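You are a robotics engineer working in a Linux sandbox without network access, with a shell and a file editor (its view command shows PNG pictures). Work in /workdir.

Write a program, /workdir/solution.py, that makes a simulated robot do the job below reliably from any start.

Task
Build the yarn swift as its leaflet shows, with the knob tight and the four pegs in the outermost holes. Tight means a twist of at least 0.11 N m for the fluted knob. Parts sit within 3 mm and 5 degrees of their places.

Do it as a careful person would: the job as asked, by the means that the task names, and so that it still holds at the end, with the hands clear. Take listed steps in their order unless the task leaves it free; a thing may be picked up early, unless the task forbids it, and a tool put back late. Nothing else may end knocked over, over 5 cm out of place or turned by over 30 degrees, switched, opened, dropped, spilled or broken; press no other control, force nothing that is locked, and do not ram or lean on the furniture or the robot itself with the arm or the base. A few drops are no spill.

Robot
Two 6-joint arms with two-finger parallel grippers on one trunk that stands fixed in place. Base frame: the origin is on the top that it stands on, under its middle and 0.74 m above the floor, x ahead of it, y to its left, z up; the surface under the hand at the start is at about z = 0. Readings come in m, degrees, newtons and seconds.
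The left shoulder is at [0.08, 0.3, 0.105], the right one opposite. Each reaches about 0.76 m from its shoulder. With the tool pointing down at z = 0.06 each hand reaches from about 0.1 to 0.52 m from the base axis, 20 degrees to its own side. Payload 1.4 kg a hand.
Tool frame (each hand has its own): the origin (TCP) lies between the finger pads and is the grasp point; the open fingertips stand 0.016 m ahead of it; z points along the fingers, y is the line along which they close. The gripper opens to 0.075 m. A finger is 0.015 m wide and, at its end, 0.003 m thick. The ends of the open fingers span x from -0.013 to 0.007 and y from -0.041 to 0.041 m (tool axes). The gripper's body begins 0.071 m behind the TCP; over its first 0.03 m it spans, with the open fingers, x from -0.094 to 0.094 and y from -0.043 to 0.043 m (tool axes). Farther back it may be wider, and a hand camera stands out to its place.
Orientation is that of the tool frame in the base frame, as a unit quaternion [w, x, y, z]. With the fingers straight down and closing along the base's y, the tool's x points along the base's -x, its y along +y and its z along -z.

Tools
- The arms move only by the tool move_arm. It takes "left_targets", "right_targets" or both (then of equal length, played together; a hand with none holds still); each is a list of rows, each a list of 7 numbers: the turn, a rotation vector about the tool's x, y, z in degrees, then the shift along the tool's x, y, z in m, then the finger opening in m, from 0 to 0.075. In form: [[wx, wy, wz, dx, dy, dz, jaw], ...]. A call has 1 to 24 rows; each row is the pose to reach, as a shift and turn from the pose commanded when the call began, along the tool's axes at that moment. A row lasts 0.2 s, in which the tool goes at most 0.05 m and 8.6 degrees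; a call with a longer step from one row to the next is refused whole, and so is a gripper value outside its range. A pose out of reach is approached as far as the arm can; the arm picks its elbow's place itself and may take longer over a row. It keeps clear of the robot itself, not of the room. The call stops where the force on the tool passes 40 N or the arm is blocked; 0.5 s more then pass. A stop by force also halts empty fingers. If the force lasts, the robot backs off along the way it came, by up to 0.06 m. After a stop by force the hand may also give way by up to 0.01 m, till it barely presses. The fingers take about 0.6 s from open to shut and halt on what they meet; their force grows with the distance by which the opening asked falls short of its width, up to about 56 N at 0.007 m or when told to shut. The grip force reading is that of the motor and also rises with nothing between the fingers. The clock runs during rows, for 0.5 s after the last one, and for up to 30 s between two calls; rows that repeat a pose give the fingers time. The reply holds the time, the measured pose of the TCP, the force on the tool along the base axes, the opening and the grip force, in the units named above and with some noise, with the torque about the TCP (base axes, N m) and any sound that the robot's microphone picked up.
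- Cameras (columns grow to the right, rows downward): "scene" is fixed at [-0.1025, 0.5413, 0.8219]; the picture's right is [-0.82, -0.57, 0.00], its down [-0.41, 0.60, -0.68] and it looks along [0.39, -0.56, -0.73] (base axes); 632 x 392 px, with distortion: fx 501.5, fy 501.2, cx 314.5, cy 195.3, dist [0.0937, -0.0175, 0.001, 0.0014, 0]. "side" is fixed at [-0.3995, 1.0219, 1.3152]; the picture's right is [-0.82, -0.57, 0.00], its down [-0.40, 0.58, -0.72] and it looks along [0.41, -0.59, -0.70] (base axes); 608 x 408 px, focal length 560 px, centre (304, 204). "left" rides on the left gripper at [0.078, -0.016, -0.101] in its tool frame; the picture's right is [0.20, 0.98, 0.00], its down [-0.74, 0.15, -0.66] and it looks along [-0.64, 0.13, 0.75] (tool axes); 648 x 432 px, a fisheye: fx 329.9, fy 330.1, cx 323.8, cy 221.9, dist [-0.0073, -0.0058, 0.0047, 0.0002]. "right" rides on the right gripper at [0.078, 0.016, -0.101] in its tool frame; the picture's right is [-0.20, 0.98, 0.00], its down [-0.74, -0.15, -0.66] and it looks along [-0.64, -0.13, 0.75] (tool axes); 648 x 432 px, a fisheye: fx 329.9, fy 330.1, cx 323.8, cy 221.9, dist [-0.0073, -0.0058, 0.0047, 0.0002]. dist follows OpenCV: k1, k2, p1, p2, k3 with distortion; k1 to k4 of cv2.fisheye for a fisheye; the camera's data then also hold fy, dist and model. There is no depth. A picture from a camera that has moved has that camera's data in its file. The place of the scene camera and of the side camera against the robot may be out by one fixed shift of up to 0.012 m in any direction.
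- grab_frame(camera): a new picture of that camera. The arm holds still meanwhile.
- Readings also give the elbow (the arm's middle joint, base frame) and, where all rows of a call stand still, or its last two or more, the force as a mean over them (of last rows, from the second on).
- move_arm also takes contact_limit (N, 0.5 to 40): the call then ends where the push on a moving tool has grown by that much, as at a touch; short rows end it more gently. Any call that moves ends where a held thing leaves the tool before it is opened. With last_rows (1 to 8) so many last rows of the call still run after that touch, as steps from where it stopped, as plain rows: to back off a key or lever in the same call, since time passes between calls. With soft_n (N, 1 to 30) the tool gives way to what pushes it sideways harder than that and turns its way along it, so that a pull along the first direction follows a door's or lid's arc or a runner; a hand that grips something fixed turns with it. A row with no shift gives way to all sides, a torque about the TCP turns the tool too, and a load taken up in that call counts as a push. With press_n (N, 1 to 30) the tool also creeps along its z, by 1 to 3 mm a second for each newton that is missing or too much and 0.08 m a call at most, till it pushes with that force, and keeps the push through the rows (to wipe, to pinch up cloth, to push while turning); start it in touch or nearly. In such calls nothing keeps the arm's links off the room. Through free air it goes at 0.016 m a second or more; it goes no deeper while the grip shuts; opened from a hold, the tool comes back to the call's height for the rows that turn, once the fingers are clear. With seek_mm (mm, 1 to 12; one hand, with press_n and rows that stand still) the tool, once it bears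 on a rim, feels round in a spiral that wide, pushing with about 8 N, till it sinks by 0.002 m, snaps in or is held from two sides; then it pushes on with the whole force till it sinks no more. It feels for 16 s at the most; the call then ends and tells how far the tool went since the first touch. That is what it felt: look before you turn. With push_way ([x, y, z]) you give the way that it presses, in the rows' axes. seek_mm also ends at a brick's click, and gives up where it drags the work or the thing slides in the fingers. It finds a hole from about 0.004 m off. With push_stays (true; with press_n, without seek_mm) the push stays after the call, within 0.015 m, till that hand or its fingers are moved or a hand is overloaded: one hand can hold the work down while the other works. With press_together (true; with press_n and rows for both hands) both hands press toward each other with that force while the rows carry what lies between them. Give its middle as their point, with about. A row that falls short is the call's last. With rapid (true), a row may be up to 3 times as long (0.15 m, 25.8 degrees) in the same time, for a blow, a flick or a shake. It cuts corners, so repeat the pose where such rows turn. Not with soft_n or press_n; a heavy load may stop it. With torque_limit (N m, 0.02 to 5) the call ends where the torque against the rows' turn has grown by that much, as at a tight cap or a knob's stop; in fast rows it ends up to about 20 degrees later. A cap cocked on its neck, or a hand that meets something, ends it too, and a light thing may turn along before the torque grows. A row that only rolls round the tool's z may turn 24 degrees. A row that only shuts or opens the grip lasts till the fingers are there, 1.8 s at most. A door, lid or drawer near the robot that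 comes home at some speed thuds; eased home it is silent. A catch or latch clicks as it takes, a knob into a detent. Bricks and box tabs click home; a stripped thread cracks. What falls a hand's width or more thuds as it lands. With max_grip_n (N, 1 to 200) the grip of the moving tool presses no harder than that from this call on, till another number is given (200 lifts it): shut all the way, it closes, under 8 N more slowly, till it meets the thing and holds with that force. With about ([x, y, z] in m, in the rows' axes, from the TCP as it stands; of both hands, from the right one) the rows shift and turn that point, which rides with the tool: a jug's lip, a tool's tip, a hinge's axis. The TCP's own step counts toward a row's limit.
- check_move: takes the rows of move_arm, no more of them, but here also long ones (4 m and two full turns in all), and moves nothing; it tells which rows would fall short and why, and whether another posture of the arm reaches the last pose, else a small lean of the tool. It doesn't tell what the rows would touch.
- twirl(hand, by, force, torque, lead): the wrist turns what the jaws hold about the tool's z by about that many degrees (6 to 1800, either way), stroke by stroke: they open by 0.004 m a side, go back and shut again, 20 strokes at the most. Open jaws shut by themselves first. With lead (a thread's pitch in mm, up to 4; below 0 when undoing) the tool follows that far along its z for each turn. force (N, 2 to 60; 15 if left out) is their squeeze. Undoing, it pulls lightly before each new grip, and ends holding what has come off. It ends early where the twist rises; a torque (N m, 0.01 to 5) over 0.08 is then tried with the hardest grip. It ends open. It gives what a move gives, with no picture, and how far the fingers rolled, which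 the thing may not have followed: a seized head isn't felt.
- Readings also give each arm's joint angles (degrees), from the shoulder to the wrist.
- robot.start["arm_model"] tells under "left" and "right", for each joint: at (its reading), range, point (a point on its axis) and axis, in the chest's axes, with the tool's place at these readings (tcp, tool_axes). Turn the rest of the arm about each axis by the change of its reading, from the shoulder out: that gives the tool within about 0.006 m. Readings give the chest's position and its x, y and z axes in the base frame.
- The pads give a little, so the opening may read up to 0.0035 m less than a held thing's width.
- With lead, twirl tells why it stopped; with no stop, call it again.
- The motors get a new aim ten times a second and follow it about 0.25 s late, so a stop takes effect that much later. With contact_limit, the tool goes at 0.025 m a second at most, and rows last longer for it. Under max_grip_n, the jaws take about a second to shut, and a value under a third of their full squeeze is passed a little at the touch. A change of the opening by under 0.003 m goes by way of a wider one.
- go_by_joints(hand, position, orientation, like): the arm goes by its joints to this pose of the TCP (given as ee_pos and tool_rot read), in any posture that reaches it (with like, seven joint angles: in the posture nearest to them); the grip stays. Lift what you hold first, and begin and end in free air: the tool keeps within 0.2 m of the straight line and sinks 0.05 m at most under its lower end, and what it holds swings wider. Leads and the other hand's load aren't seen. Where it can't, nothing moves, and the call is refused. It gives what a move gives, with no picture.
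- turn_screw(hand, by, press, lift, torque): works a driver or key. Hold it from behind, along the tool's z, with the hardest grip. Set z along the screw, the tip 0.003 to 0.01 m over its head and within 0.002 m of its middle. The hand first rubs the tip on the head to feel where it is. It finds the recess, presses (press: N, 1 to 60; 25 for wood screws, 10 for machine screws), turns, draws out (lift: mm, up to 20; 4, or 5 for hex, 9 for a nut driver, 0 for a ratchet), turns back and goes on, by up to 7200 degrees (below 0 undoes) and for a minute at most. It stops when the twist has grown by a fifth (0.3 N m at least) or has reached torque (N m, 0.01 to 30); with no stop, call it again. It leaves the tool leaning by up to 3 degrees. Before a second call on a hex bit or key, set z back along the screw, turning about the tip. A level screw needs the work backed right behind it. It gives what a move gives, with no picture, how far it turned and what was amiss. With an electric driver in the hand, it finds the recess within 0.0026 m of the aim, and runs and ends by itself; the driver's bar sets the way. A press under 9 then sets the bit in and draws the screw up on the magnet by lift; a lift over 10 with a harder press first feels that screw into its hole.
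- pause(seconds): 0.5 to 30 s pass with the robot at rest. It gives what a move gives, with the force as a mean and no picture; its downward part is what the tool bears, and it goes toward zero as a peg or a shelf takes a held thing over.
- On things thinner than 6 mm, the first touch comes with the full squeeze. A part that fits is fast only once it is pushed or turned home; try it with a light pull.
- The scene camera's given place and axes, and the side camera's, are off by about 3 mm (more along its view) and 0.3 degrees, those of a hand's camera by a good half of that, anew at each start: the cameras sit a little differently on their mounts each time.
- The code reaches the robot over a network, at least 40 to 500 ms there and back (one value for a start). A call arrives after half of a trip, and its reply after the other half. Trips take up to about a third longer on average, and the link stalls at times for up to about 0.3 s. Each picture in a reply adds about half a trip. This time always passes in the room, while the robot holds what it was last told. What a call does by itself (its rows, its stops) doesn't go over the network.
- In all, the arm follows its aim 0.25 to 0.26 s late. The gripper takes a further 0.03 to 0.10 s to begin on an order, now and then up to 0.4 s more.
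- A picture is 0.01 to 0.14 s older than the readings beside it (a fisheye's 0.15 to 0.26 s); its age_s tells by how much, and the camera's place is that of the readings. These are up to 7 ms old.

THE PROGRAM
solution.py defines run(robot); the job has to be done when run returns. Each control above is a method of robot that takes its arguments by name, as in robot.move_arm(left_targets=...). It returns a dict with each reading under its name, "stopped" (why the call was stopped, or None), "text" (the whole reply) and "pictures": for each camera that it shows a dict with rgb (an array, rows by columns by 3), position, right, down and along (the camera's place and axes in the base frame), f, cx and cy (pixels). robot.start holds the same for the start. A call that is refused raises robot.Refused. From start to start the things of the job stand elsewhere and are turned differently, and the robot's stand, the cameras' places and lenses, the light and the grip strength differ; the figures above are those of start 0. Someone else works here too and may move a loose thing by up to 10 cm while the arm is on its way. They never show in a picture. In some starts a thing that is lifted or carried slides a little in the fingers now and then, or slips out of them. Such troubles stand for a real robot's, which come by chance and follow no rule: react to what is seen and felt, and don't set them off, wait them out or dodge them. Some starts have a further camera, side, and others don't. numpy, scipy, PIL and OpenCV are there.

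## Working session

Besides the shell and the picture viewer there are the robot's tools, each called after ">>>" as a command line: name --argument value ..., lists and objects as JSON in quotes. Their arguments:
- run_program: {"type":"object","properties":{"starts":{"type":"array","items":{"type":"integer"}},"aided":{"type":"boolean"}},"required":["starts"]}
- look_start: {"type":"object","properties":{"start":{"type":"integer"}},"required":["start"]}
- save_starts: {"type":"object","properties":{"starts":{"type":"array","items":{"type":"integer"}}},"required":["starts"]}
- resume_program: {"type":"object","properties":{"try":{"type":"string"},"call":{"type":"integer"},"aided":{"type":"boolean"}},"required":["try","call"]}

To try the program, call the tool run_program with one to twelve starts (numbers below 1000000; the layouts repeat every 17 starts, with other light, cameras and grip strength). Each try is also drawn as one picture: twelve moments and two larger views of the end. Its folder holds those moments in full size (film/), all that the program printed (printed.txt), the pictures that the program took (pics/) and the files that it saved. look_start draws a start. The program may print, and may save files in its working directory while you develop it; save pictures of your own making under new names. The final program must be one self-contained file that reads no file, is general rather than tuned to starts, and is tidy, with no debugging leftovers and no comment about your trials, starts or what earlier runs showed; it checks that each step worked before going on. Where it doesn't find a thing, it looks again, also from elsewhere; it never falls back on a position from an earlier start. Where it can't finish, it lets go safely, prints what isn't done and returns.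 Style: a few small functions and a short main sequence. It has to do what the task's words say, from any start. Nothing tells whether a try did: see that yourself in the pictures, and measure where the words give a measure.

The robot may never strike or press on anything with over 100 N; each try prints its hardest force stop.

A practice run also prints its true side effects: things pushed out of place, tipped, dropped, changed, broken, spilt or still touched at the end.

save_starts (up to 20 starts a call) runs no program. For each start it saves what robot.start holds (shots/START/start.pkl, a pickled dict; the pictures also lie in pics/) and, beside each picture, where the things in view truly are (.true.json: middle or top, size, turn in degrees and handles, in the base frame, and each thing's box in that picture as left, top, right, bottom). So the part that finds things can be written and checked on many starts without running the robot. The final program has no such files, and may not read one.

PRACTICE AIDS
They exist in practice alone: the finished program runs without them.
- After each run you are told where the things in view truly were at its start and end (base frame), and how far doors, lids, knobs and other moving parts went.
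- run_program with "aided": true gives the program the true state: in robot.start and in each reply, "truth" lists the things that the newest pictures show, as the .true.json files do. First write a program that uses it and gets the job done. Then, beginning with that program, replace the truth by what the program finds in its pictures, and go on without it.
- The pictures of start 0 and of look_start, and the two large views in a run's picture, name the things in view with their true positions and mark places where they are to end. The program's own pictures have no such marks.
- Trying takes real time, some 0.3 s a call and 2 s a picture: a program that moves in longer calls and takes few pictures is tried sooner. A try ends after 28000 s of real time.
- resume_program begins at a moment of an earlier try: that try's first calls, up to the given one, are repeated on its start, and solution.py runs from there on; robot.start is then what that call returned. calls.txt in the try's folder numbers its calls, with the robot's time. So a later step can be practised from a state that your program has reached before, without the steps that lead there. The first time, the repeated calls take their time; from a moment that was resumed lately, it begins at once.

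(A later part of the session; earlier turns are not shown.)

```bash
cd /workdir/dev; cat src/60_motion.py src/40_search.py
```

```text
# ---------------------------------------------------------------- moving an arm

SLIDES = sorted(((depth, pitch) for depth in (0, 0.003, 0.006, 0.01, -0.004) for pitch in range(-16, 17, 4)),
                key=lambda slide: np.hypot(1000 * slide[0], slide[1]))
BOB = shift(z=np.array([0.003, 0.003, 0, 0]))


class Hand:
    """Moves one arm. Goals are true poses of the tool; the commands make up for its errors and its lag."""

    def __init__(self, robot, world, arm):
        self.robot, self.world, self.arm, self.partner = robot, world, arm, None
        self.command, self.bias = arm.joints, np.zeros(6)
        self.jaw = self.width = 0.075
        self.view, self.traces, self.parked = None, [], False

    @property
    def pose(self):
        return self.arm.tool.pose

    @property
    def load(self):
        return next((part for part in self.world.parts if part.parent is self.arm.tool), None)

    def send(self, joints, **options):
        """One call with a row for each set of joint angles. Gives the reason if it ended early."""
        steps = inv(link_poses(self.command)[-1]) @ link_poses(joints)[-1]
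        rows = [[*np.roll(to_twist(step), 3).tolist(), self.jaw] for step in steps]
        reply = self.robot.move_arm(**{self.arm.name + "_targets": rows}, **options)
        self.arm.note(self.arm.read_tool(reply))
        self.width, self.parked = reply[self.arm.name + "_gripper_width"], False
        stopped = reply["stopped"] or next((key for key in reply if "out of reach" in key), "")
        self.command = self.arm.joints if stopped else joints[-1]
        return stopped

    def aims(self, tools):
        joints = self.arm.readings_at(tools) + self.bias
        if np.isnan(joints).any():
            raise Trouble(f"a pose is out of the {self.arm.name} arm's reach")
        return np.clip(joints, JOINT_LOW - 1, JOINT_HIGH + 1)

    def follow(self, tools, pace=1.0, **options):
        """Goes through poses that lie close together. Gives the reason if it ended early."""
        joints = np.vstack([self.command, self.aims(tools)])
        poses = link_poses(joints)[-1]
        steps = np.array([to_twist(step) for step in inv(poses[:-1]) @ poses[1:]])
        effort = np.maximum(norm(steps[:, :3], axis=1) / 0.035, norm(steps[:, 3:], axis=1) / 7) / pace
        gone = np.r_[0, np.cumsum(effort + 1e-9)]
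        stops = np.r_[np.linspace(0, gone[-1], int(gone[-1]) + 2)[1:], gone[-1], gone[-1]]
        rows = np.stack([np.interp(stops, gone, angles) for angles in joints.T], 1)
        for call in np.array_split(rows, (len(rows) + 23) // 24):
            if stopped := self.send(call, **options):
                return stopped

    def pass_by(self, postures, pace=1.0):
        corners = np.vstack([posture_of(self.arm, self.pose), postures])
        if stopped := self.follow(tool_at(self.arm, between(corners, 20)), pace):
            raise Trouble(f"the {self.arm.name} arm was stopped ({stopped})")

    def glide(self, goal, pace=0.4):
        self.pass_by(posture_of(self.arm, goal), pace)

    def settle(self, goal, tolerance, tip=(0, 0, 0)):
        """Goes straight to a pose and works off the lag till the tip, a point that rides with the tool, is there.
        Small bobs free the joints of their friction."""
        self.glide(goal)
        for k in range(6):
            if norm((apply(self.pose, [tip]) - apply(goal, [tip])) * [1, 1, 0.5]) < tolerance:
                break
            lag = np.clip(self.arm.readings_at(goal) - self.arm.joints, -1.5, 1.5) * (k > 0)
            self.bias = np.clip(self.bias + lag - 0.6 * np.clip(lag, -0.3, 0.3), -3, 3)
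            if stopped := self.send(self.aims(BOB @ goal)):
                raise Trouble(f"the {self.arm.name} arm was stopped ({stopped})")

    def rise(self, height):
        """Goes straight up by this much, or as far as the arm reaches."""
        tools = shift(z=np.linspace(0, height, 20)) @ self.pose
        joints = self.arm.readings_at(tools)
        reached = np.cumprod(((joints > JOINT_LOW - 1) & (joints < JOINT_HIGH + 1)).all(1)) > 0
        if reached.any():
            self.follow(tools[reached], 0.4)

    def has_room_at(self, tool):
        load = self.load and moved(tool @ self.load.offset, balls_of(self.load))
        return Space(self.world, self.arm, [self.load]).margin(tool[None], self.width, load)[0] > 0.01

    def pass_to(self, goal, jaw=None):
        """Goes to a pose by a free path."""
        part = self.load
        if part is None:
            self.jaw, self.bias = self.jaw if jaw is None else jaw, np.zeros(6)
        path = plan_path(Space(self.world, self.arm, [part]), self.pose, goal, self.width if part else self.jaw,
                         part and moved(part.offset, balls_of(part)))
        if path is None:
            raise Trouble(f"the {self.arm.name} arm finds no free path")
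        corners, margin = path
        self.pass_by(corners, (0.6 if part else 1) * margin / ROOMY)

    def park(self):
        if not self.parked:
            self.arm.park = choose_park(self.world, self.arm)
            self.pass_to(tool_at(self.arm, self.arm.park))
            self.parked = True

    def travel(self, goal, jaw=None):
        """Goes to a pose, after the other hand has made way."""
        self.partner.park()
        self.pass_to(goal, jaw)

    def set_jaw(self, jaw):
        self.jaw = jaw
        self.send(np.tile(self.command, (3, 1)))

    def snap(self):
        picture = self.robot.grab_frame(camera=self.arm.name)["pictures"][self.arm.name]
        self.view = View(self.arm, picture, self.width, self.view and self.view.table)
        return self.view

    def look(self):
        """Takes in a new picture. The part in the hand may have slid; a peg is light and does so only on the way."""
        world, before, view = self.world, self.view, self.snap()
        if part := self.load:
            part.jostle(spread(0.05, 0.03, 0.05, 0.05, 0.15, 0.05))
            if part.kind != "peg" or norm(origin(view.read_tool - before.read_tool)) > 0.02:
                slides = [shift(*-depth * self.pose[Z, :3]) @ turn(Y, pitch) for depth, pitch in SLIDES]
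                world.second_guess(part, view, slides, spread(1.5, 0.3, 1.5, 0.7, 2, 0.7),
                                   0.3 if part.kind == "peg" else 0.15)
        self.traces = digest(world.belief, view, world.known(), world.known())

    def saw(self, part, least=0.45):
        """Whether the last picture showed the part where it is thought to be, as far as it was in view."""
        traces = of_part(self.traces, part)
        return support(traces)[1] < 10 or share(traces) >= least


# ---------------------------------------------------------------- looking for the parts

HOME = np.array([0, 0.17, 0.21, 0, 20, 0])
SURVEY = np.array([[-5, 0.17, 0.21, -15, 20, 0], [-30, 0.17, 0.168, 15, 3, 0], [-55, 0.17, 0.21, 15, 20, 0],
                   [-80, 0.17, 0.168, -15, 3, 0], [0, 0.17, 0.168, 15, 3, 0], [0, 0.17, 0.21, 45, 20, 0]])


def mirrored(arm, postures):
    return postures * [arm.side, 1, 1, arm.side, 1, arm.side]


def survey(world, hands):
    """Draws both hands up and in, looks over the table with each, and finds the parts and the walls."""
    for hand in hands.values():
        bearing, distance = posture_of(hand.arm, hand.pose)[:2]
        hand.jaw = 0.0
        hand.pass_by([[bearing, distance - 0.04, 0.19, 0, 20, 0], HOME + [bearing, 0, 0, 0, 0, 0], HOME])
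    views = []
    for hand in hands.values():
        for posture in mirrored(hand.arm, SURVEY):
            hand.pass_by(posture)
            views.append(hand.snap())
        hand.pass_by(HOME)
    missing = [part for part in world.parts[:7] if not world.find(part, views)]
    for part in missing:
        world.map_room(views)
        search(hand, part, views, origin(world.foot.pose))
    world.tell_arms_apart(views)
    world.map_room(views)


def viewpoints(hand, place):
    """Poses to look from: at a place from several sides, then all around. A hand that carries something
    begins with steps up and aside."""
    if hand.load:
        yield from filter(hand.has_room_at, shift(*ring(0.06, 6, 0.06)[[0, 3, 1, 4, 2, 5]].T) @ hand.pose)
    back, height, tilt = np.array([[0.1, 0.17, 12], [0, 0.13, 0], [0.05, 0.1, 0], [0.2, 0.17, 20]]).T
    for heading in posture_of(hand.arm, shift(*place))[0] + np.array([0, 75, -75, 35, -35]):
        tools = shift(*place[:2]) @ turn(Z, heading) @ shift(-back, 0, height) @ turn(Y, -tilt) @ DOWN
        yield from islice(filter(hand.has_room_at, tools), 1)
    yield from filter(hand.has_room_at, tool_at(hand.arm, [[b, 0.25, 0.2, 0, 20, 0] for b in (0, -35, 35, -70, 70)]))


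def search(hand, part, views, place):
    """Takes further pictures till the part is found."""
    both = sorted([hand, hand.partner], key=lambda each: norm(origin(each.arm.stand) - place))
    for hand in [hand] if hand.load else both:
        for tool in viewpoints(hand, place):
            hand.travel(tool)
            hand.look()
            views.append(hand.view)
            if hand.world.find(part, views):
                return
    raise Trouble(f"the {part.kind} is not to be found")


def expect_play(world, base, tilt=0.1):
    """Allows for what a thing on the table may have moved since the last look. The arms on the bolt may
    have spun, and lie level unless they are pressed."""
    base.loosen(spread(2, 2, 0, 0, 0, 1))
    for bar, height, spin in ((world.lower, STACK["lower arm"], 2), (world.upper, 0, 1)):
        if base is world.foot and bar.rides_on(base):
            level = shift(z=height) @ turn(Z, heading_of(bar.offset))
            bar.reset(bar.parent, level, spread(0.2, 0.2, 0.1, tilt, tilt, spin))


def catch_up(hand, base):
    """If the last picture does not show a thing on the table as it was, finds out where it is now."""
    world, riders = hand.world, [trace for trace in hand.traces if trace.part.rides_on(base)]
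    lost = share(riders) < 0.75 and not hand.saw(base, 0.75 if "arm" in base.kind else 0.45)
    lost = lost and not world.find(base, [hand.view])
    cross = base is world.foot and world.lower.rides_on(base)
    if lost:
        search(hand, base, [hand.view], origin(base.pose))
    if cross and not (hand.saw(world.lower) and hand.saw(world.upper)):
        spins = turn(Z, sorted(range(-180, 180, 6), key=abs))
        world.second_guess(world.lower, hand.view, spins, spread(0.3, 0.3, 0.1, 0.5, 0.5, 3))
    if lost:
        raise Trouble(f"the {base.kind} had to be looked for")


def check_hold(hand):
    """Feels and sees that the part is still in the hand. Little is seen of the black spacer over the dark foot."""
    if load := hand.load:
        if not (HANDLING[load.kind].fits(hand.width) and hand.saw(load, 0.25 if load.kind == "spacer" else 0.45)):
            raise Trouble(f"the {load.kind} does not lie well in the hand")


def watch(hand, part):
    """Looks at a part that should lie still, and at the part in the hand. Gives up the step if one is astray."""
    base, before = hand.world.base_of(part), part.pose
    expect_play(hand.world, base)
    hand.look()
    catch_up(hand, base)
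    change = to_twist(inv(before) @ part.pose)
    if norm(change[:3]) > 0.02 or abs(change[5]) > 6 and part.kind.endswith("arm"):
        raise Trouble(f"the {part.kind} is not where it was")
    check_hold(hand)


# ---------------------------------------------------------------- the table from above

CELL = 0.004
GRID_CORNER = np.array([-0.14, -0.9])
GRID = np.stack(np.mgrid[:235, :450], -1) * CELL + GRID_CORNER
GRID_POINTS = np.dstack([GRID, np.zeros(GRID.shape[:2])])


def unexplained(view, parts):
    """Where the picture shows something else than the gripper and these parts."""
    camera, covered = view.recall(), np.zeros(view.clear.shape, np.uint8)
    for part in parts:
        seen = inv(camera) @ part.pose
        for solid in part.solids:
            points = apply(seen, solid.outline(origin(inv(seen))))
            if points[:, Z].min() > -0.05:
                cv2.fillPoly(covered, [np.int32(view.pixels(points))], 1)
    return view.clear * (1 - cv2.dilate(covered, np.ones((5, 5))))


def from_above(view, image, height):
    """The image laid out on the grid at a height, and the camera's distance from each cell."""
    points = apply(inv(view.recall()) @ shift(z=height), GRID_POINTS)
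    return sample(image, view.pixels(points)), norm(points, axis=2)


def footprint(solid, yaw, widening):
    """A mask of the grid cells that a solid covers."""
    size = int((solid.half.max() + widening) / CELL) + 1
    cells = np.dstack([*np.mgrid[-size:size + 1, -size:size + 1] * CELL, np.zeros((2 * size + 1,) * 2)])
    return np.float32(solid.distance(apply(turn(Z, -yaw), cells) * [1, 1, 0] + solid.middle) < widening)


def likely_places(part, heading, views, known, count=8):
    """The poses on the table, headed about this way, where the pictures have the part's colour in its shape."""
    solid = next(solid for solid in part.solids if solid.colour)
    total = np.zeros(GRID.shape[:2] + (3,), np.float32)
    for view in views:
        layers = np.dstack([likeness(solid.colour, view.tones), likeness("table", view.tones), view.clear])
        laid, distance = from_above(view, layers * unexplained(view, known)[..., None], solid.middle[Z])
        total += laid / distance[..., None] ** 3
    colour, table, _ = np.moveaxis(total / (total[..., 2:] + 0.5), -1, 0)
    yaws, scores = heading + (np.arange(-90, 90, 3) if part.is_long else np.zeros(1)), []
    for yaw in yaws:
        inside, around = footprint(solid, yaw, 0), footprint(solid, yaw, 0.02)
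        around -= np.pad(inside, (len(around) - len(inside)) // 2)
        scores.append(cv2.filter2D(colour, -1, inside / inside.sum())
                      + cv2.filter2D(table - colour, -1, 0.5 * around / around.sum()))
    best, places = np.max(scores, 0), []
    for _ in range(count):
        cell = np.unravel_index(np.argmax(best), best.shape)
        if best[cell] < 0.55:
            break
        places.append(shift(*GRID[cell]) @ turn(Z, yaws[np.argmax([score[cell] for score in scores])]))
        offsets = apply(inv(places[-1]), GRID_POINTS)
        best[(abs(offsets[..., :2]) < np.clip(solid.half[:2] * 0.5, 0.025, None)).all(-1)] = 0
    return places


def distance_map(mask):
    """The distance of each grid cell from a mask; below zero inside it."""
    outside, inside = (cv2.distanceTransform(np.uint8(cells), cv2.DIST_L2, 5) for cells in (mask == 0, mask))
    return np.clip((outside - inside) * CELL, -1, 1)


def at_cells(grid_map, points):
    cell = np.clip(np.int32((points[..., :2] - GRID_CORNER) / CELL + 0.5), 0, np.array(GRID.shape[:2]) - 1)
    return grid_map[cell[..., X], cell[..., Y]]


def opened(mask, size):
    return cv2.morphologyEx(np.uint8(mask), cv2.MORPH_OPEN, np.ones((size, size))) > 0


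def closed(mask, size):
    disc = cv2.getStructuringElement(cv2.MORPH_ELLIPSE, (size, size))
    return cv2.morphologyEx(np.uint8(mask), cv2.MORPH_CLOSE, disc) > 0


class Room:
    """All that is not part of the kit: walls, low things, and leaflets that stand leaning back."""

    LEVELS = (0.0, 0.06, 0.12)
    LEAN = np.radians(24)

    def __init__(self, views, parts, middle):
        free, seen = np.zeros((3,) + GRID.shape[:2], bool), np.zeros(GRID.shape[:2], bool)
        for view in views:
            shown = unexplained(view, parts)
            table = opened((likeness("table", view.tones) > 0.5) & ~view.glare, 3)
            layers = np.dstack([shown * table, cv2.erode(shown, np.ones((5, 5)))])
            for k, height in enumerate(self.LEVELS):
                laid, distance = from_above(view, layers, height)
                laid = (laid > 0.5) & (distance < 0.9)[..., None]
                free[k:] |= laid[..., 0]
                seen |= laid[..., 1] & (k == 0)
        on_table, beyond = self.extent(opened(free[0], 7))
        by_the_robot = (GRID[..., X] < 0.13) & (abs(GRID[..., Y]) < 0.43)
        by_a_part = [part.solids[0].distance(apply(inv(part.pose), GRID_POINTS)) < 0.015 for part in parts]
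        things = ~free & seen & on_table & ~by_the_robot & ~np.any(by_a_part, 0)
        self.walls, self.tall = distance_map(beyond), distance_map(closed(opened(things[2], 7), 25))
        self.low = [distance_map(opened(level & (self.tall > CELL), size)) for level, size in zip(things, (3, 7))]
        nearest = (self.tall < 0) & (norm(GRID - middle[:2], axis=2) < at_cells(self.tall, middle) + 0.02)
        back = (GRID[nearest] - middle[:2]).sum(0)
        self.back = np.r_[back / (norm(back) + 1e-9), 0]

    @staticmethod
    def extent(table):
        """The table's area, and what lies beyond it on the sides where the robot does not stand."""
        hull = cv2.convexHull(cv2.findNonZero(np.uint8(table)))
        corners, beyond = GRID[hull[:, 0, 1], hull[:, 0, 0]], np.zeros(table.shape, bool)
        for normal in ring(1, 180)[:, :2]:
            if normal[X] > -0.2:
                beyond |= GRID @ normal > (corners @ normal).max()
        return cv2.fillConvexPoly(np.uint8(0 * table), hull, 1) > 0, beyond

    def distance(self, points):
        upright = points - points[..., Z:] * np.tan(self.LEAN) * self.back
        nearest = np.maximum(at_cells(self.tall, points), at_cells(self.tall, upright) * np.cos(self.LEAN))
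        for outline, top in zip(self.low, self.LEVELS[1:]):
            nearest = np.minimum(nearest, np.maximum(at_cells(outline, points), points[..., Z] - top))
        return np.minimum(nearest, at_cells(self.walls, points))


class World:
    """The robot and the parts, as far as they are known."""

    LYING = spread(10, 10, 0.2, 0.1, 0.1, 3)

    def __init__(self, start):
        self.belief = Belief()
        self.table = Frame(self.belief, None)
        self.arms = [Arm(self.table, name, start) for name in ("left", "right")]
        kinds = ["foot", "lower arm", "upper arm", "block", "spacer", "washer", "knob"] + 4 * ["peg"]
        self.parts = [Part(self.belief, kind) for kind in kinds]
        self.foot, self.lower, self.upper, self.block, self.spacer, self.washer, self.knob = self.parts[:7]
        self.pegs = self.parts[7:]
        for peg, x in zip(self.pegs, BLOCK_HOLES):
            peg.reset(self.block, shift(x, 0, 0.009), spread(0.3, 0.3, 0.2, 0.7, 0.7))
        self.room, self.setbacks = None, 0

    def known(self):
        return [part for part in self.parts if part.rides_on(self.table)]

    def riders(self, part):
        return [other for other in self.parts if other.rides_on(part)]

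    def base_of(self, part):
        """The thing on the table that a part lies in or on, or else the part itself."""
        return part if part.parent is self.table else self.base_of(part.parent)

    def return_to_now(self):
        for arm in self.arms:
            arm.take(arm.latest)

    def map_room(self, views):
        self.room = Room(views, self.known(), origin(self.foot.pose))
        self.return_to_now()

    def try_place(self, part, pose, views):
        """Fits a part to the pictures, beginning at this pose; gives the share of its outline seen."""
        part.reset(self.table, pose, self.LYING + spread(rz=20 * (part is self.knob)))
        counts = np.zeros(2)
        ranges = np.array([norm(origin(view.recall()) - origin(pose)) for view in views])
        for k in np.argsort(ranges):
            traces = digest(self.belief, views[k], self.riders(part), self.known())
            counts += (ranges.min() / ranges[k]) ** 2 * support(of_part(traces, part))
        return counts[0] / (counts[1] + 5)

    def find(self, part, views):
        """Looks for a part on the table in these pictures; tells whether it is there. A long part may seem
        to fit with its holes one place off, so it is also tried shifted along."""
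        def try_all(poses):
            for pose in poses:
                if max(trials, key=itemgetter(0))[0] < 0.85:
                    self.belief.restore(without)
                    trials.append((self.try_place(part, pose, views), part.pose, self.belief.save()))
            return max(trials, key=itemgetter(0))

        last_place = laid_flat(part.pose)
        trials = [(0.55, last_place, self.belief.save())]
        part.reset(None, last_place, spread())
        without = self.belief.save()
        best = try_all(likely_places(part, heading_of(last_place), views, self.known()) + [last_place])
        if part.is_long:
            best = try_all(best[1] @ shift(np.array([0.04, -0.04, 0.08, -0.08, 0.02, -0.02, 0.12, -0.12])))
        self.belief.restore(best[2])
        self.return_to_now()
        return best is not trials[0]

    def second_guess(self, part, view, steps, deviation, margin=0.15):
        """If a part fits a picture badly, moves it by the step, in its parent's axes, that fits clearly better."""
        view.recall()
        saved, best, in_view = self.belief.save(), (-1,), 0
        for k, step in enumerate([np.eye(4), *steps]):
            self.belief.restore(saved)
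            part.offset = step @ part.offset
            part.jostle(deviation * (k > 0))
            guess = self.belief.save()
            agreeing, expected = support(fit_outlines(self.belief, view, self.riders(part), self.known(), 10), 15)
            in_view = in_view or expected
            score = agreeing / max(expected, 0.8 * in_view, 1) + margin * (k == 0) - 0.001 * k
            best = max(best, (score, guess), key=itemgetter(0))
            if score > 0.92 or not in_view:
                break
        self.belief.restore(best[1])

    def tell_arms_apart(self, views):
        """The middle hole of the lower arm lies deep, in its notch; that of the upper arm lies on top."""
        def votes():
            count, holes = 0, (self.lower.shapes[1], self.upper.shapes[1])
            for view in views:
                view.recall()
                saved = self.belief.save()
                traces = fit_outlines(self.belief, view, [self.lower, self.upper], self.known(), 4)
                count += sum(trace.agrees().sum() for trace in traces if trace.shape in holes)
                self.belief.restore(saved)
            return count

        def swap():
            self.lower, self.upper = self.upper, self.lower
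            self.lower.become("lower arm")
            self.upper.become("upper arm")

        unswapped = votes()
        swap()
        if votes() < unswapped:
            swap()
        self.return_to_now()
```

```bash
cd /workdir/dev; cat src/10_geometry.py src/20_filter.py
```

```text
"""Builds the yarn swift: spacer, crossed arms, washer and knob on the bolt, then the four pegs.

One Kalman filter holds the errors of both robot arms and the poses of all parts. It is fed by
fitting the outlines of the parts to the pictures of the hand cameras. Grips and paths are chosen
against that model, and every step is looked at before the next one begins.
Lengths are in metres, angles in degrees, and poses are 4 x 4 matrices.
"""
from itertools import compress, islice
from operator import itemgetter

import cv2
import numpy as np
from numpy.linalg import inv, norm
from scipy.optimize import linear_sum_assignment
from scipy.spatial.distance import cdist
from scipy.spatial.transform import Rotation


class Trouble(Exception):
    """A step did not go as planned."""


# ---------------------------------------------------------------- poses and arm kinematics

X, Y, Z = range(3)


def shift(x=0.0, y=0.0, z=0.0):
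    offset = np.stack(np.broadcast_arrays(x, y, z), -1)
    pose = np.tile(np.eye(4), offset.shape[:-1] + (1, 1))
    pose[..., :3, 3] = offset
    return pose


def turn(axis, degrees):
    angle, i, j = np.radians(degrees), (axis + 1) % 3, (axis + 2) % 3
    pose = np.tile(np.eye(4), np.shape(angle) + (1, 1))
    pose[..., i, i] = pose[..., j, j] = np.cos(angle)
    pose[..., j, i], pose[..., i, j] = np.sin(angle), -np.sin(angle)
    return pose


def apply(pose, points):
    return np.asarray(points) @ np.swapaxes(pose[..., :3, :3], -1, -2) + pose[..., None, :3, 3]


def origin(pose):
    return pose[..., :3, 3]


def pose_of(position, axes):
    pose = shift(*position)
    pose[:3, :3] = axes
    return pose


def from_twist(twist):
    return pose_of(twist[:3], Rotation.from_rotvec(twist[3:], degrees=True).as_matrix())


def to_twist(pose):
    return np.r_[origin(pose), Rotation.from_matrix(pose[:3, :3]).as_rotvec(degrees=True)]


def adjoint(pose):
    """Maps a small twist in the axes of a pose to the axes of its parent."""
    axes, matrix = pose[:3, :3], np.zeros((6, 6))
    matrix[:3, :3] = matrix[3:, 3:] = axes
    matrix[:3, 3:] = np.radians(np.cross(origin(pose), axes.T).T)
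    return matrix


def angle_of(y, x):
    return np.degrees(np.arctan2(y, x))


def heading_of(pose):
    return angle_of(pose[..., Y, X], pose[..., X, X])


def laid_flat(pose):
    return shift(*origin(pose)[:2]) @ turn(Z, heading_of(pose))


def wrap(degrees):
    return (degrees + 180) % 360 - 180


def ramp(value, zero, one):
    return np.clip((value - zero) / (one - zero), 0, 1)


DOWN = turn(Y, 180)
LINKS = [(np.eye(4), Z), (shift(0.02), Y), (shift(z=0.264) @ turn(Y, -90), Y),
         (shift(0.245, 0, 0.06) @ turn(Y, -90), Y), (shift(z=-0.074), X), (DOWN, Z)]
FLANGE = shift(0.044, 0, 0.1662)
JOINT_LOW = np.array([-148, -88, 28, -88, -88, -118])
JOINT_HIGH = np.array([148, 118, 175, 88, 88, 118])


def link_poses(joints):
    """The poses of the six links and of the tool, seen from the shoulder."""
    poses = [np.eye(4)]
    for k, (link, axis) in enumerate(LINKS):
        poses.append(poses[-1] @ link @ turn(axis, joints[..., k]))
    return poses[1:] + [poses[-1] @ FLANGE]


def joints_for(tool):
    """The joint angles for a tool pose seen from the shoulder; NaN where it is too far."""
    wrist = origin(tool @ inv(FLANGE))
    yaw = angle_of(wrist[..., 1], wrist[..., 0])
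    axes = turn(Z, -yaw) @ tool
    pitch = angle_of(-axes[..., 0, 2], -axes[..., 2, 2])
    swing = np.degrees(np.arcsin(np.clip(axes[..., 1, 2], -1, 1)))
    roll = angle_of(axes[..., 1, 0], axes[..., 1, 1])
    out = np.hypot(wrist[..., 0], wrist[..., 1]) - 0.02 + 0.074 * np.sin(np.radians(pitch))
    up = wrist[..., 2] + 0.074 * np.cos(np.radians(pitch))
    upper, fore = 0.264, np.hypot(0.245, 0.06)
    cosine = (out ** 2 + up ** 2 - upper ** 2 - fore ** 2) / (2 * upper * fore)
    bend = np.arccos(np.where(abs(cosine) <= 1, cosine, np.nan))
    shoulder = angle_of(out, up) - angle_of(fore * np.sin(bend), upper + fore * np.cos(bend))
    elbow = np.degrees(bend) + angle_of(0.06, 0.245)
    return np.stack([yaw, shoulder, elbow, pitch + 180 - shoulder - elbow, swing, roll], -1)


# ---------------------------------------------------------------- shapes of the parts

def ring(radius, count, height=0.0):
    angle = (np.arange(count) + 0.5) * 2 * np.pi / count
    return np.stack([radius * np.cos(angle), radius * np.sin(angle), np.full(count, height)], 1)


def densify(polygon, step=0.001):
    closed = np.vstack([polygon, polygon[:1]])
    along = np.r_[0, np.cumsum(norm(np.diff(closed, axis=0), axis=1))]
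    stops = np.arange(0, along[-1], step)
    return np.stack([np.interp(stops, along, closed[:, k]) for k in range(3)], 1)


class Solid:
    """A box with rounded upright corners and rounded edges: a bar, a drum or a ball."""

    def __init__(self, colour, length, width, bottom, top, corner, edge=0.0, lobes=None):
        self.colour, self.corner, self.edge = colour, corner, edge
        self.middle = np.array([0, 0, (bottom + top) / 2])
        self.half = np.array([length, width, top - bottom]) / 2
        self.core = self.half - [corner, corner, edge]
        level = ring(1, 96)
        plan = np.sign(level) * self.core + (corner - edge) * level
        if lobes is not None:
            centres = ring(corner - lobes, 6)
            plan = centres[np.argmax(level @ centres.T, 1)] + (lobes - edge) * level
        rise = np.radians(np.r_[-90:0:15, -1, 1, 15:91:15])[:, None, None]
        height = (np.sign(rise) * self.core[Z] + edge * np.sin(rise)) * [0, 0, 1]
        self.vertices = (self.middle + plan + edge * np.cos(rise) * level + height).reshape(-1, 3)

    def distance(self, points):
        x, y, z = np.moveaxis(abs(points - self.middle) - self.core, -1, 0)
        flat = np.hypot(np.maximum(x, 0), np.maximum(y, 0)) + np.minimum(np.maximum(x, y), 0)
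        flat -= self.corner - self.edge
        inside = np.minimum(np.maximum(flat, z), 0)
        return np.hypot(np.maximum(flat, 0), np.maximum(z, 0)) + inside - self.edge

    def depth(self, eye, rays):
        """How far the rays go till they meet this solid; infinite where they miss it."""
        along = rays @ (self.middle - eye)
        near = np.flatnonzero(norm(eye + along[:, None] * rays - self.middle, axis=1) < norm(self.half))
        depth, gone = np.full(len(rays), np.inf), np.maximum(along[near] - norm(self.half), 0)
        for _ in range(12 if len(near) else 0):
            gap = self.distance(eye + gone[:, None] * rays[near])
            gone = gone + gap
            depth[near] = np.where(gap < 0.001, gone, np.inf)
        return depth

    def outline(self, eye):
        ahead = self.middle + np.clip(eye - self.middle, -self.half, self.half) - eye + 1e-9
        right = np.cross(ahead, [0.48, 0.6, 0.64])
        seen = (self.vertices - eye) @ np.array([right, np.cross(ahead, right) / norm(ahead), ahead]).T
        hull = cv2.convexHull(np.float32(1000 * seen[:, :2] / seen[:, 2:]), returnPoints=False)
        return densify(self.vertices[hull[:, 0]])


class Hole:
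    """The rim of a hole in a top face or in the floor of a notch; with a depth, what is seen through the hole."""

    def __init__(self, colour, radius, x, height, depth=0.0, notch=0.0):
        self.colour, self.radius, self.depth, self.notch = colour, radius, depth, notch
        self.middle, self.rim = np.array([x, 0, height]), ring(radius, 64)

    def outline(self, eye):
        def sight_lines_at(height):
            return eye + (points - eye) * ((height - eye[Z]) / (points[:, Z] - eye[Z]))[:, None]

        eye = eye - self.middle
        wall_seen = self.rim @ eye < self.radius ** 2
        points = self.rim - np.outer(wall_seen, [0, 0, self.depth])
        seen = norm(sight_lines_at(np.where(wall_seen, 0, -self.depth))[:, :2], axis=1) < 1.001 * self.radius
        seen &= abs(sight_lines_at(self.notch)[:, X]) < BAR_WIDTH / 2
        return self.middle + points[seen & (eye[Z] > 0.37 * norm(eye))]


def drum(colour, radius, bottom, top, edge=0.0, lobes=None):
    return Solid(colour, 2 * radius, 2 * radius, bottom, top, radius, edge, lobes)


def turned(colour, *profile):
    """A convex piece from the lathe, given by pairs of radius and height in mm."""
    radii, heights = np.array(profile).T / 1000
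    solid = drum(colour, radii.max(), heights.min(), heights.max(), np.ptp(radii))
    solid.vertices = np.vstack([ring(radius, 96, height) for radius, height in zip(radii, heights)])
    return solid


def bar_shapes(notch):
    holes = [Hole("light wood", 0.0052, x, 0.02) for x in BAR_HOLES]
    return [Solid("light wood", 0.44, BAR_WIDTH, 0, 0.02, 0.008, 0.0015),
            Hole("light wood", 0.0052, 0, 0.02 - notch, notch=notch)] + holes


BAR_WIDTH, BAR_HOLES = 0.0337, (0.2, -0.2, 0.16, -0.16, 0.12, -0.12)
BLOCK_HOLES = (-0.0675, -0.0225, 0.0225, 0.0675)
BOLT_TOP = 0.09
SHAPES = {
    "foot": [drum("dark wood", 0.08, 0, 0.026, 0.008), drum(None, 0.005, 0.026, BOLT_TOP)],
    "lower arm": bar_shapes(0.01),
    "upper arm": bar_shapes(0.0),
    "block": [Solid("light wood", 0.19, 0.05, 0, 0.024, 0.004, 0.002)],
    "spacer": [drum("black", 0.0238, 0, 0.022, 0.0005)],
    "washer": [drum("white", 0.0186, 0, 0.008, 0.001), Hole("white", 0.0055, 0, 0.0075, 0.007)],
    "knob": [drum("red", 0.018, 0.007, 0.026, 0.002, lobes=0.004), drum("red", 0.0097, 0, 0.007)],
    "peg": [turned("dark wood", (7.95, 15), (6.8, 107)), turned("dark wood", (4.2, 0), (4.85, 1.5), (4.85, 15)),
            turned("dark wood", (6.8, 107), (10.4, 113.3), (10.4, 118.3), (6.1, 125))],
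}


# ---------------------------------------------------------------- what is known about the poses

def spread(x=0.0, y=0.0, z=0.0, rx=0.0, ry=0.0, rz=0.0):
    """Standard deviations of a pose along and about its own axes, given in mm and degrees."""
    return np.array([x / 1000, y / 1000, z / 1000, rx, ry, rz])


class Belief:
    """An error-state Kalman filter over a tree of frames."""

    SIZE = 6 * 32

    def __init__(self):
        self.frames, self.covariance = [], np.zeros((self.SIZE, self.SIZE))

    def save(self):
        return self.covariance.copy(), [(frame.parent, frame.offset) for frame in self.frames]

    def restore(self, saved, correction=None):
        self.covariance = saved[0].copy()
        for frame, (parent, offset) in zip(self.frames, saved[1]):
            frame.parent, frame.offset = parent, offset
            if correction is not None and correction[frame.rows].any():
                frame.offset = offset @ from_twist(correction[frame.rows])

    def posterior(self, information):
        covariance = np.linalg.solve(np.eye(self.SIZE) + self.covariance @ information, self.covariance)
        return (covariance + covariance.T) / 2

    def observe(self, frame, reference, pose, deviation):
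        """Takes in that the frame has this pose in the reference; a deviation of 0 leaves it open."""
        weight = np.where(deviation > 0, 1 / np.maximum(deviation, 1e-9) ** 2, 0)
        rows = inv(adjoint(frame.pose)) @ (frame.jacobian() - reference.jacobian())
        miss = to_twist(inv(frame.pose) @ reference.pose @ pose)
        self.covariance = self.posterior(rows.T * weight @ rows)
        self.restore(self.save(), self.covariance @ (rows.T * weight @ miss))


class Frame:
    """A pose in the tree: that of its parent, then a given step, then an uncertain offset."""

    def __init__(self, belief, parent, given=np.eye(4), deviation=spread()):
        self.belief, self.given = belief, given
        self.rows = slice(6 * len(belief.frames), 6 * len(belief.frames) + 6)
        belief.frames.append(self)
        self.reset(parent, np.eye(4), deviation)

    @property
    def pose(self):
        step = self.given @ self.offset
        return self.parent.pose @ step if self.parent else step

    def jacobian(self):
        matrix = self.parent.jacobian() if self.parent else np.zeros((6, Belief.SIZE))
        matrix[:, self.rows] = adjoint(self.pose)
        return matrix

    def rides_on(self, other):
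        return self is other or (self.parent is not None and self.parent.rides_on(other))

    def reset(self, parent, offset, deviation):
        self.parent, self.offset = parent, offset
        self.loosen(deviation, keep=0.0)

    def loosen(self, deviation, keep=1.0):
        covariance = self.belief.covariance
        covariance[self.rows] *= keep
        covariance[:, self.rows] *= keep
        covariance[self.rows, self.rows] += np.diag(deviation ** 2)

    def jostle(self, deviation):
        """Like loosen, but along and about the axes of the parent."""
        change = inv(adjoint(self.offset)) * deviation
        self.belief.covariance[self.rows, self.rows] += change @ change.T

    def attach(self, parent):
        """Changes the parent and keeps the pose and all that is known about it."""
        change = np.eye(Belief.SIZE)
        change[self.rows] = inv(adjoint(self.pose)) @ (self.jacobian() - parent.jacobian())
        self.belief.covariance = change @ self.belief.covariance @ change.T
        self.offset, self.parent = inv(parent.pose) @ self.pose, parent


class Part(Frame):
    """A part of the kit. It has no parent as long as its place is not known."""

    def __init__(self, belief, kind):
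        super().__init__(belief, None)
        self.become(kind)

    def become(self, kind):
        self.kind, self.shapes = kind, SHAPES[kind]
        self.solids = [shape for shape in self.shapes if isinstance(shape, Solid)]
        self.is_long = self.solids[0].half[X] > self.solids[0].half[Y]


class Arm:
    """The model of one robot arm, with the errors of its base, its joints and its camera."""

    PLAY = spread(0.7, 0.7, 0.7, 0.2, 0.2, 0.2)

    def __init__(self, table, name, start):
        belief, self.name, self.side = table.belief, name, 1 if name == "left" else -1
        self.stand = shift(0.06, 0.3 * self.side, 0.105)
        self.park = np.array([0, 0.17, 0.2, 0, 30, 0])
        self.base = link = Frame(belief, table, self.stand, spread(13, 6, 7, 0.5, 1, 0.4))
        self.links = []
        for (_, axis), error in zip(LINKS, (0.5, 0.7, 0.8, 3, 2, 2.5)):
            link = Frame(belief, link, deviation=error * np.eye(6)[3 + axis])
            self.links.append(link)
        self.tool = Frame(belief, link, FLANGE, self.PLAY)
        tool = self.read_tool(start)
        self.mount = inv(tool) @ camera_pose(start["pictures"][name])
        self.camera = Frame(belief, self.tool, self.mount, spread(1.5, 1.5, 1.5, 0.25, 0.25, 0.25))
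        self.joints = joints_for(inv(self.stand) @ tool)
        self.note(tool)
        belief.observe(self.tool, table, tool, spread(4, 4, 4))

    def read_tool(self, reply):
        w, x, y, z = reply[self.name + "_tool_rot"]
        return pose_of(reply[self.name + "_ee_pos"], Rotation.from_quat([x, y, z, w]).as_matrix())

    def note(self, read_tool):
        self.latest = read_tool
        self.take(read_tool)

    def take(self, read_tool):
        """Follows a reading. The farther the arm has gone, the less is known of its play."""
        joints = joints_for(inv(self.stand) @ read_tool)
        keep = 0.99 * np.exp(-norm(joints - self.joints) / 25)
        self.joints = joints
        for frame, (link, axis), angle in zip(self.links, LINKS, joints):
            frame.given = link @ turn(axis, angle)
        self.tool.offset = from_twist(keep * to_twist(self.tool.offset))
        self.tool.loosen(np.sqrt(1 - keep ** 2) * self.PLAY, keep)

    def errors(self):
        return np.array([to_twist(frame.offset)[3 + axis] for frame, (_, axis) in zip(self.links, LINKS)])

    def readings_at(self, tools):
        """What the joints read when the tool truly has these poses."""
        return joints_for(inv(self.base.pose) @ tools @ inv(self.tool.offset)) - self.errors()


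def camera_pose(picture):
    axes = np.array([picture["right"], picture["down"], picture["along"]]).T
    return pose_of(picture["position"], Rotation.from_matrix(axes).as_matrix())
```

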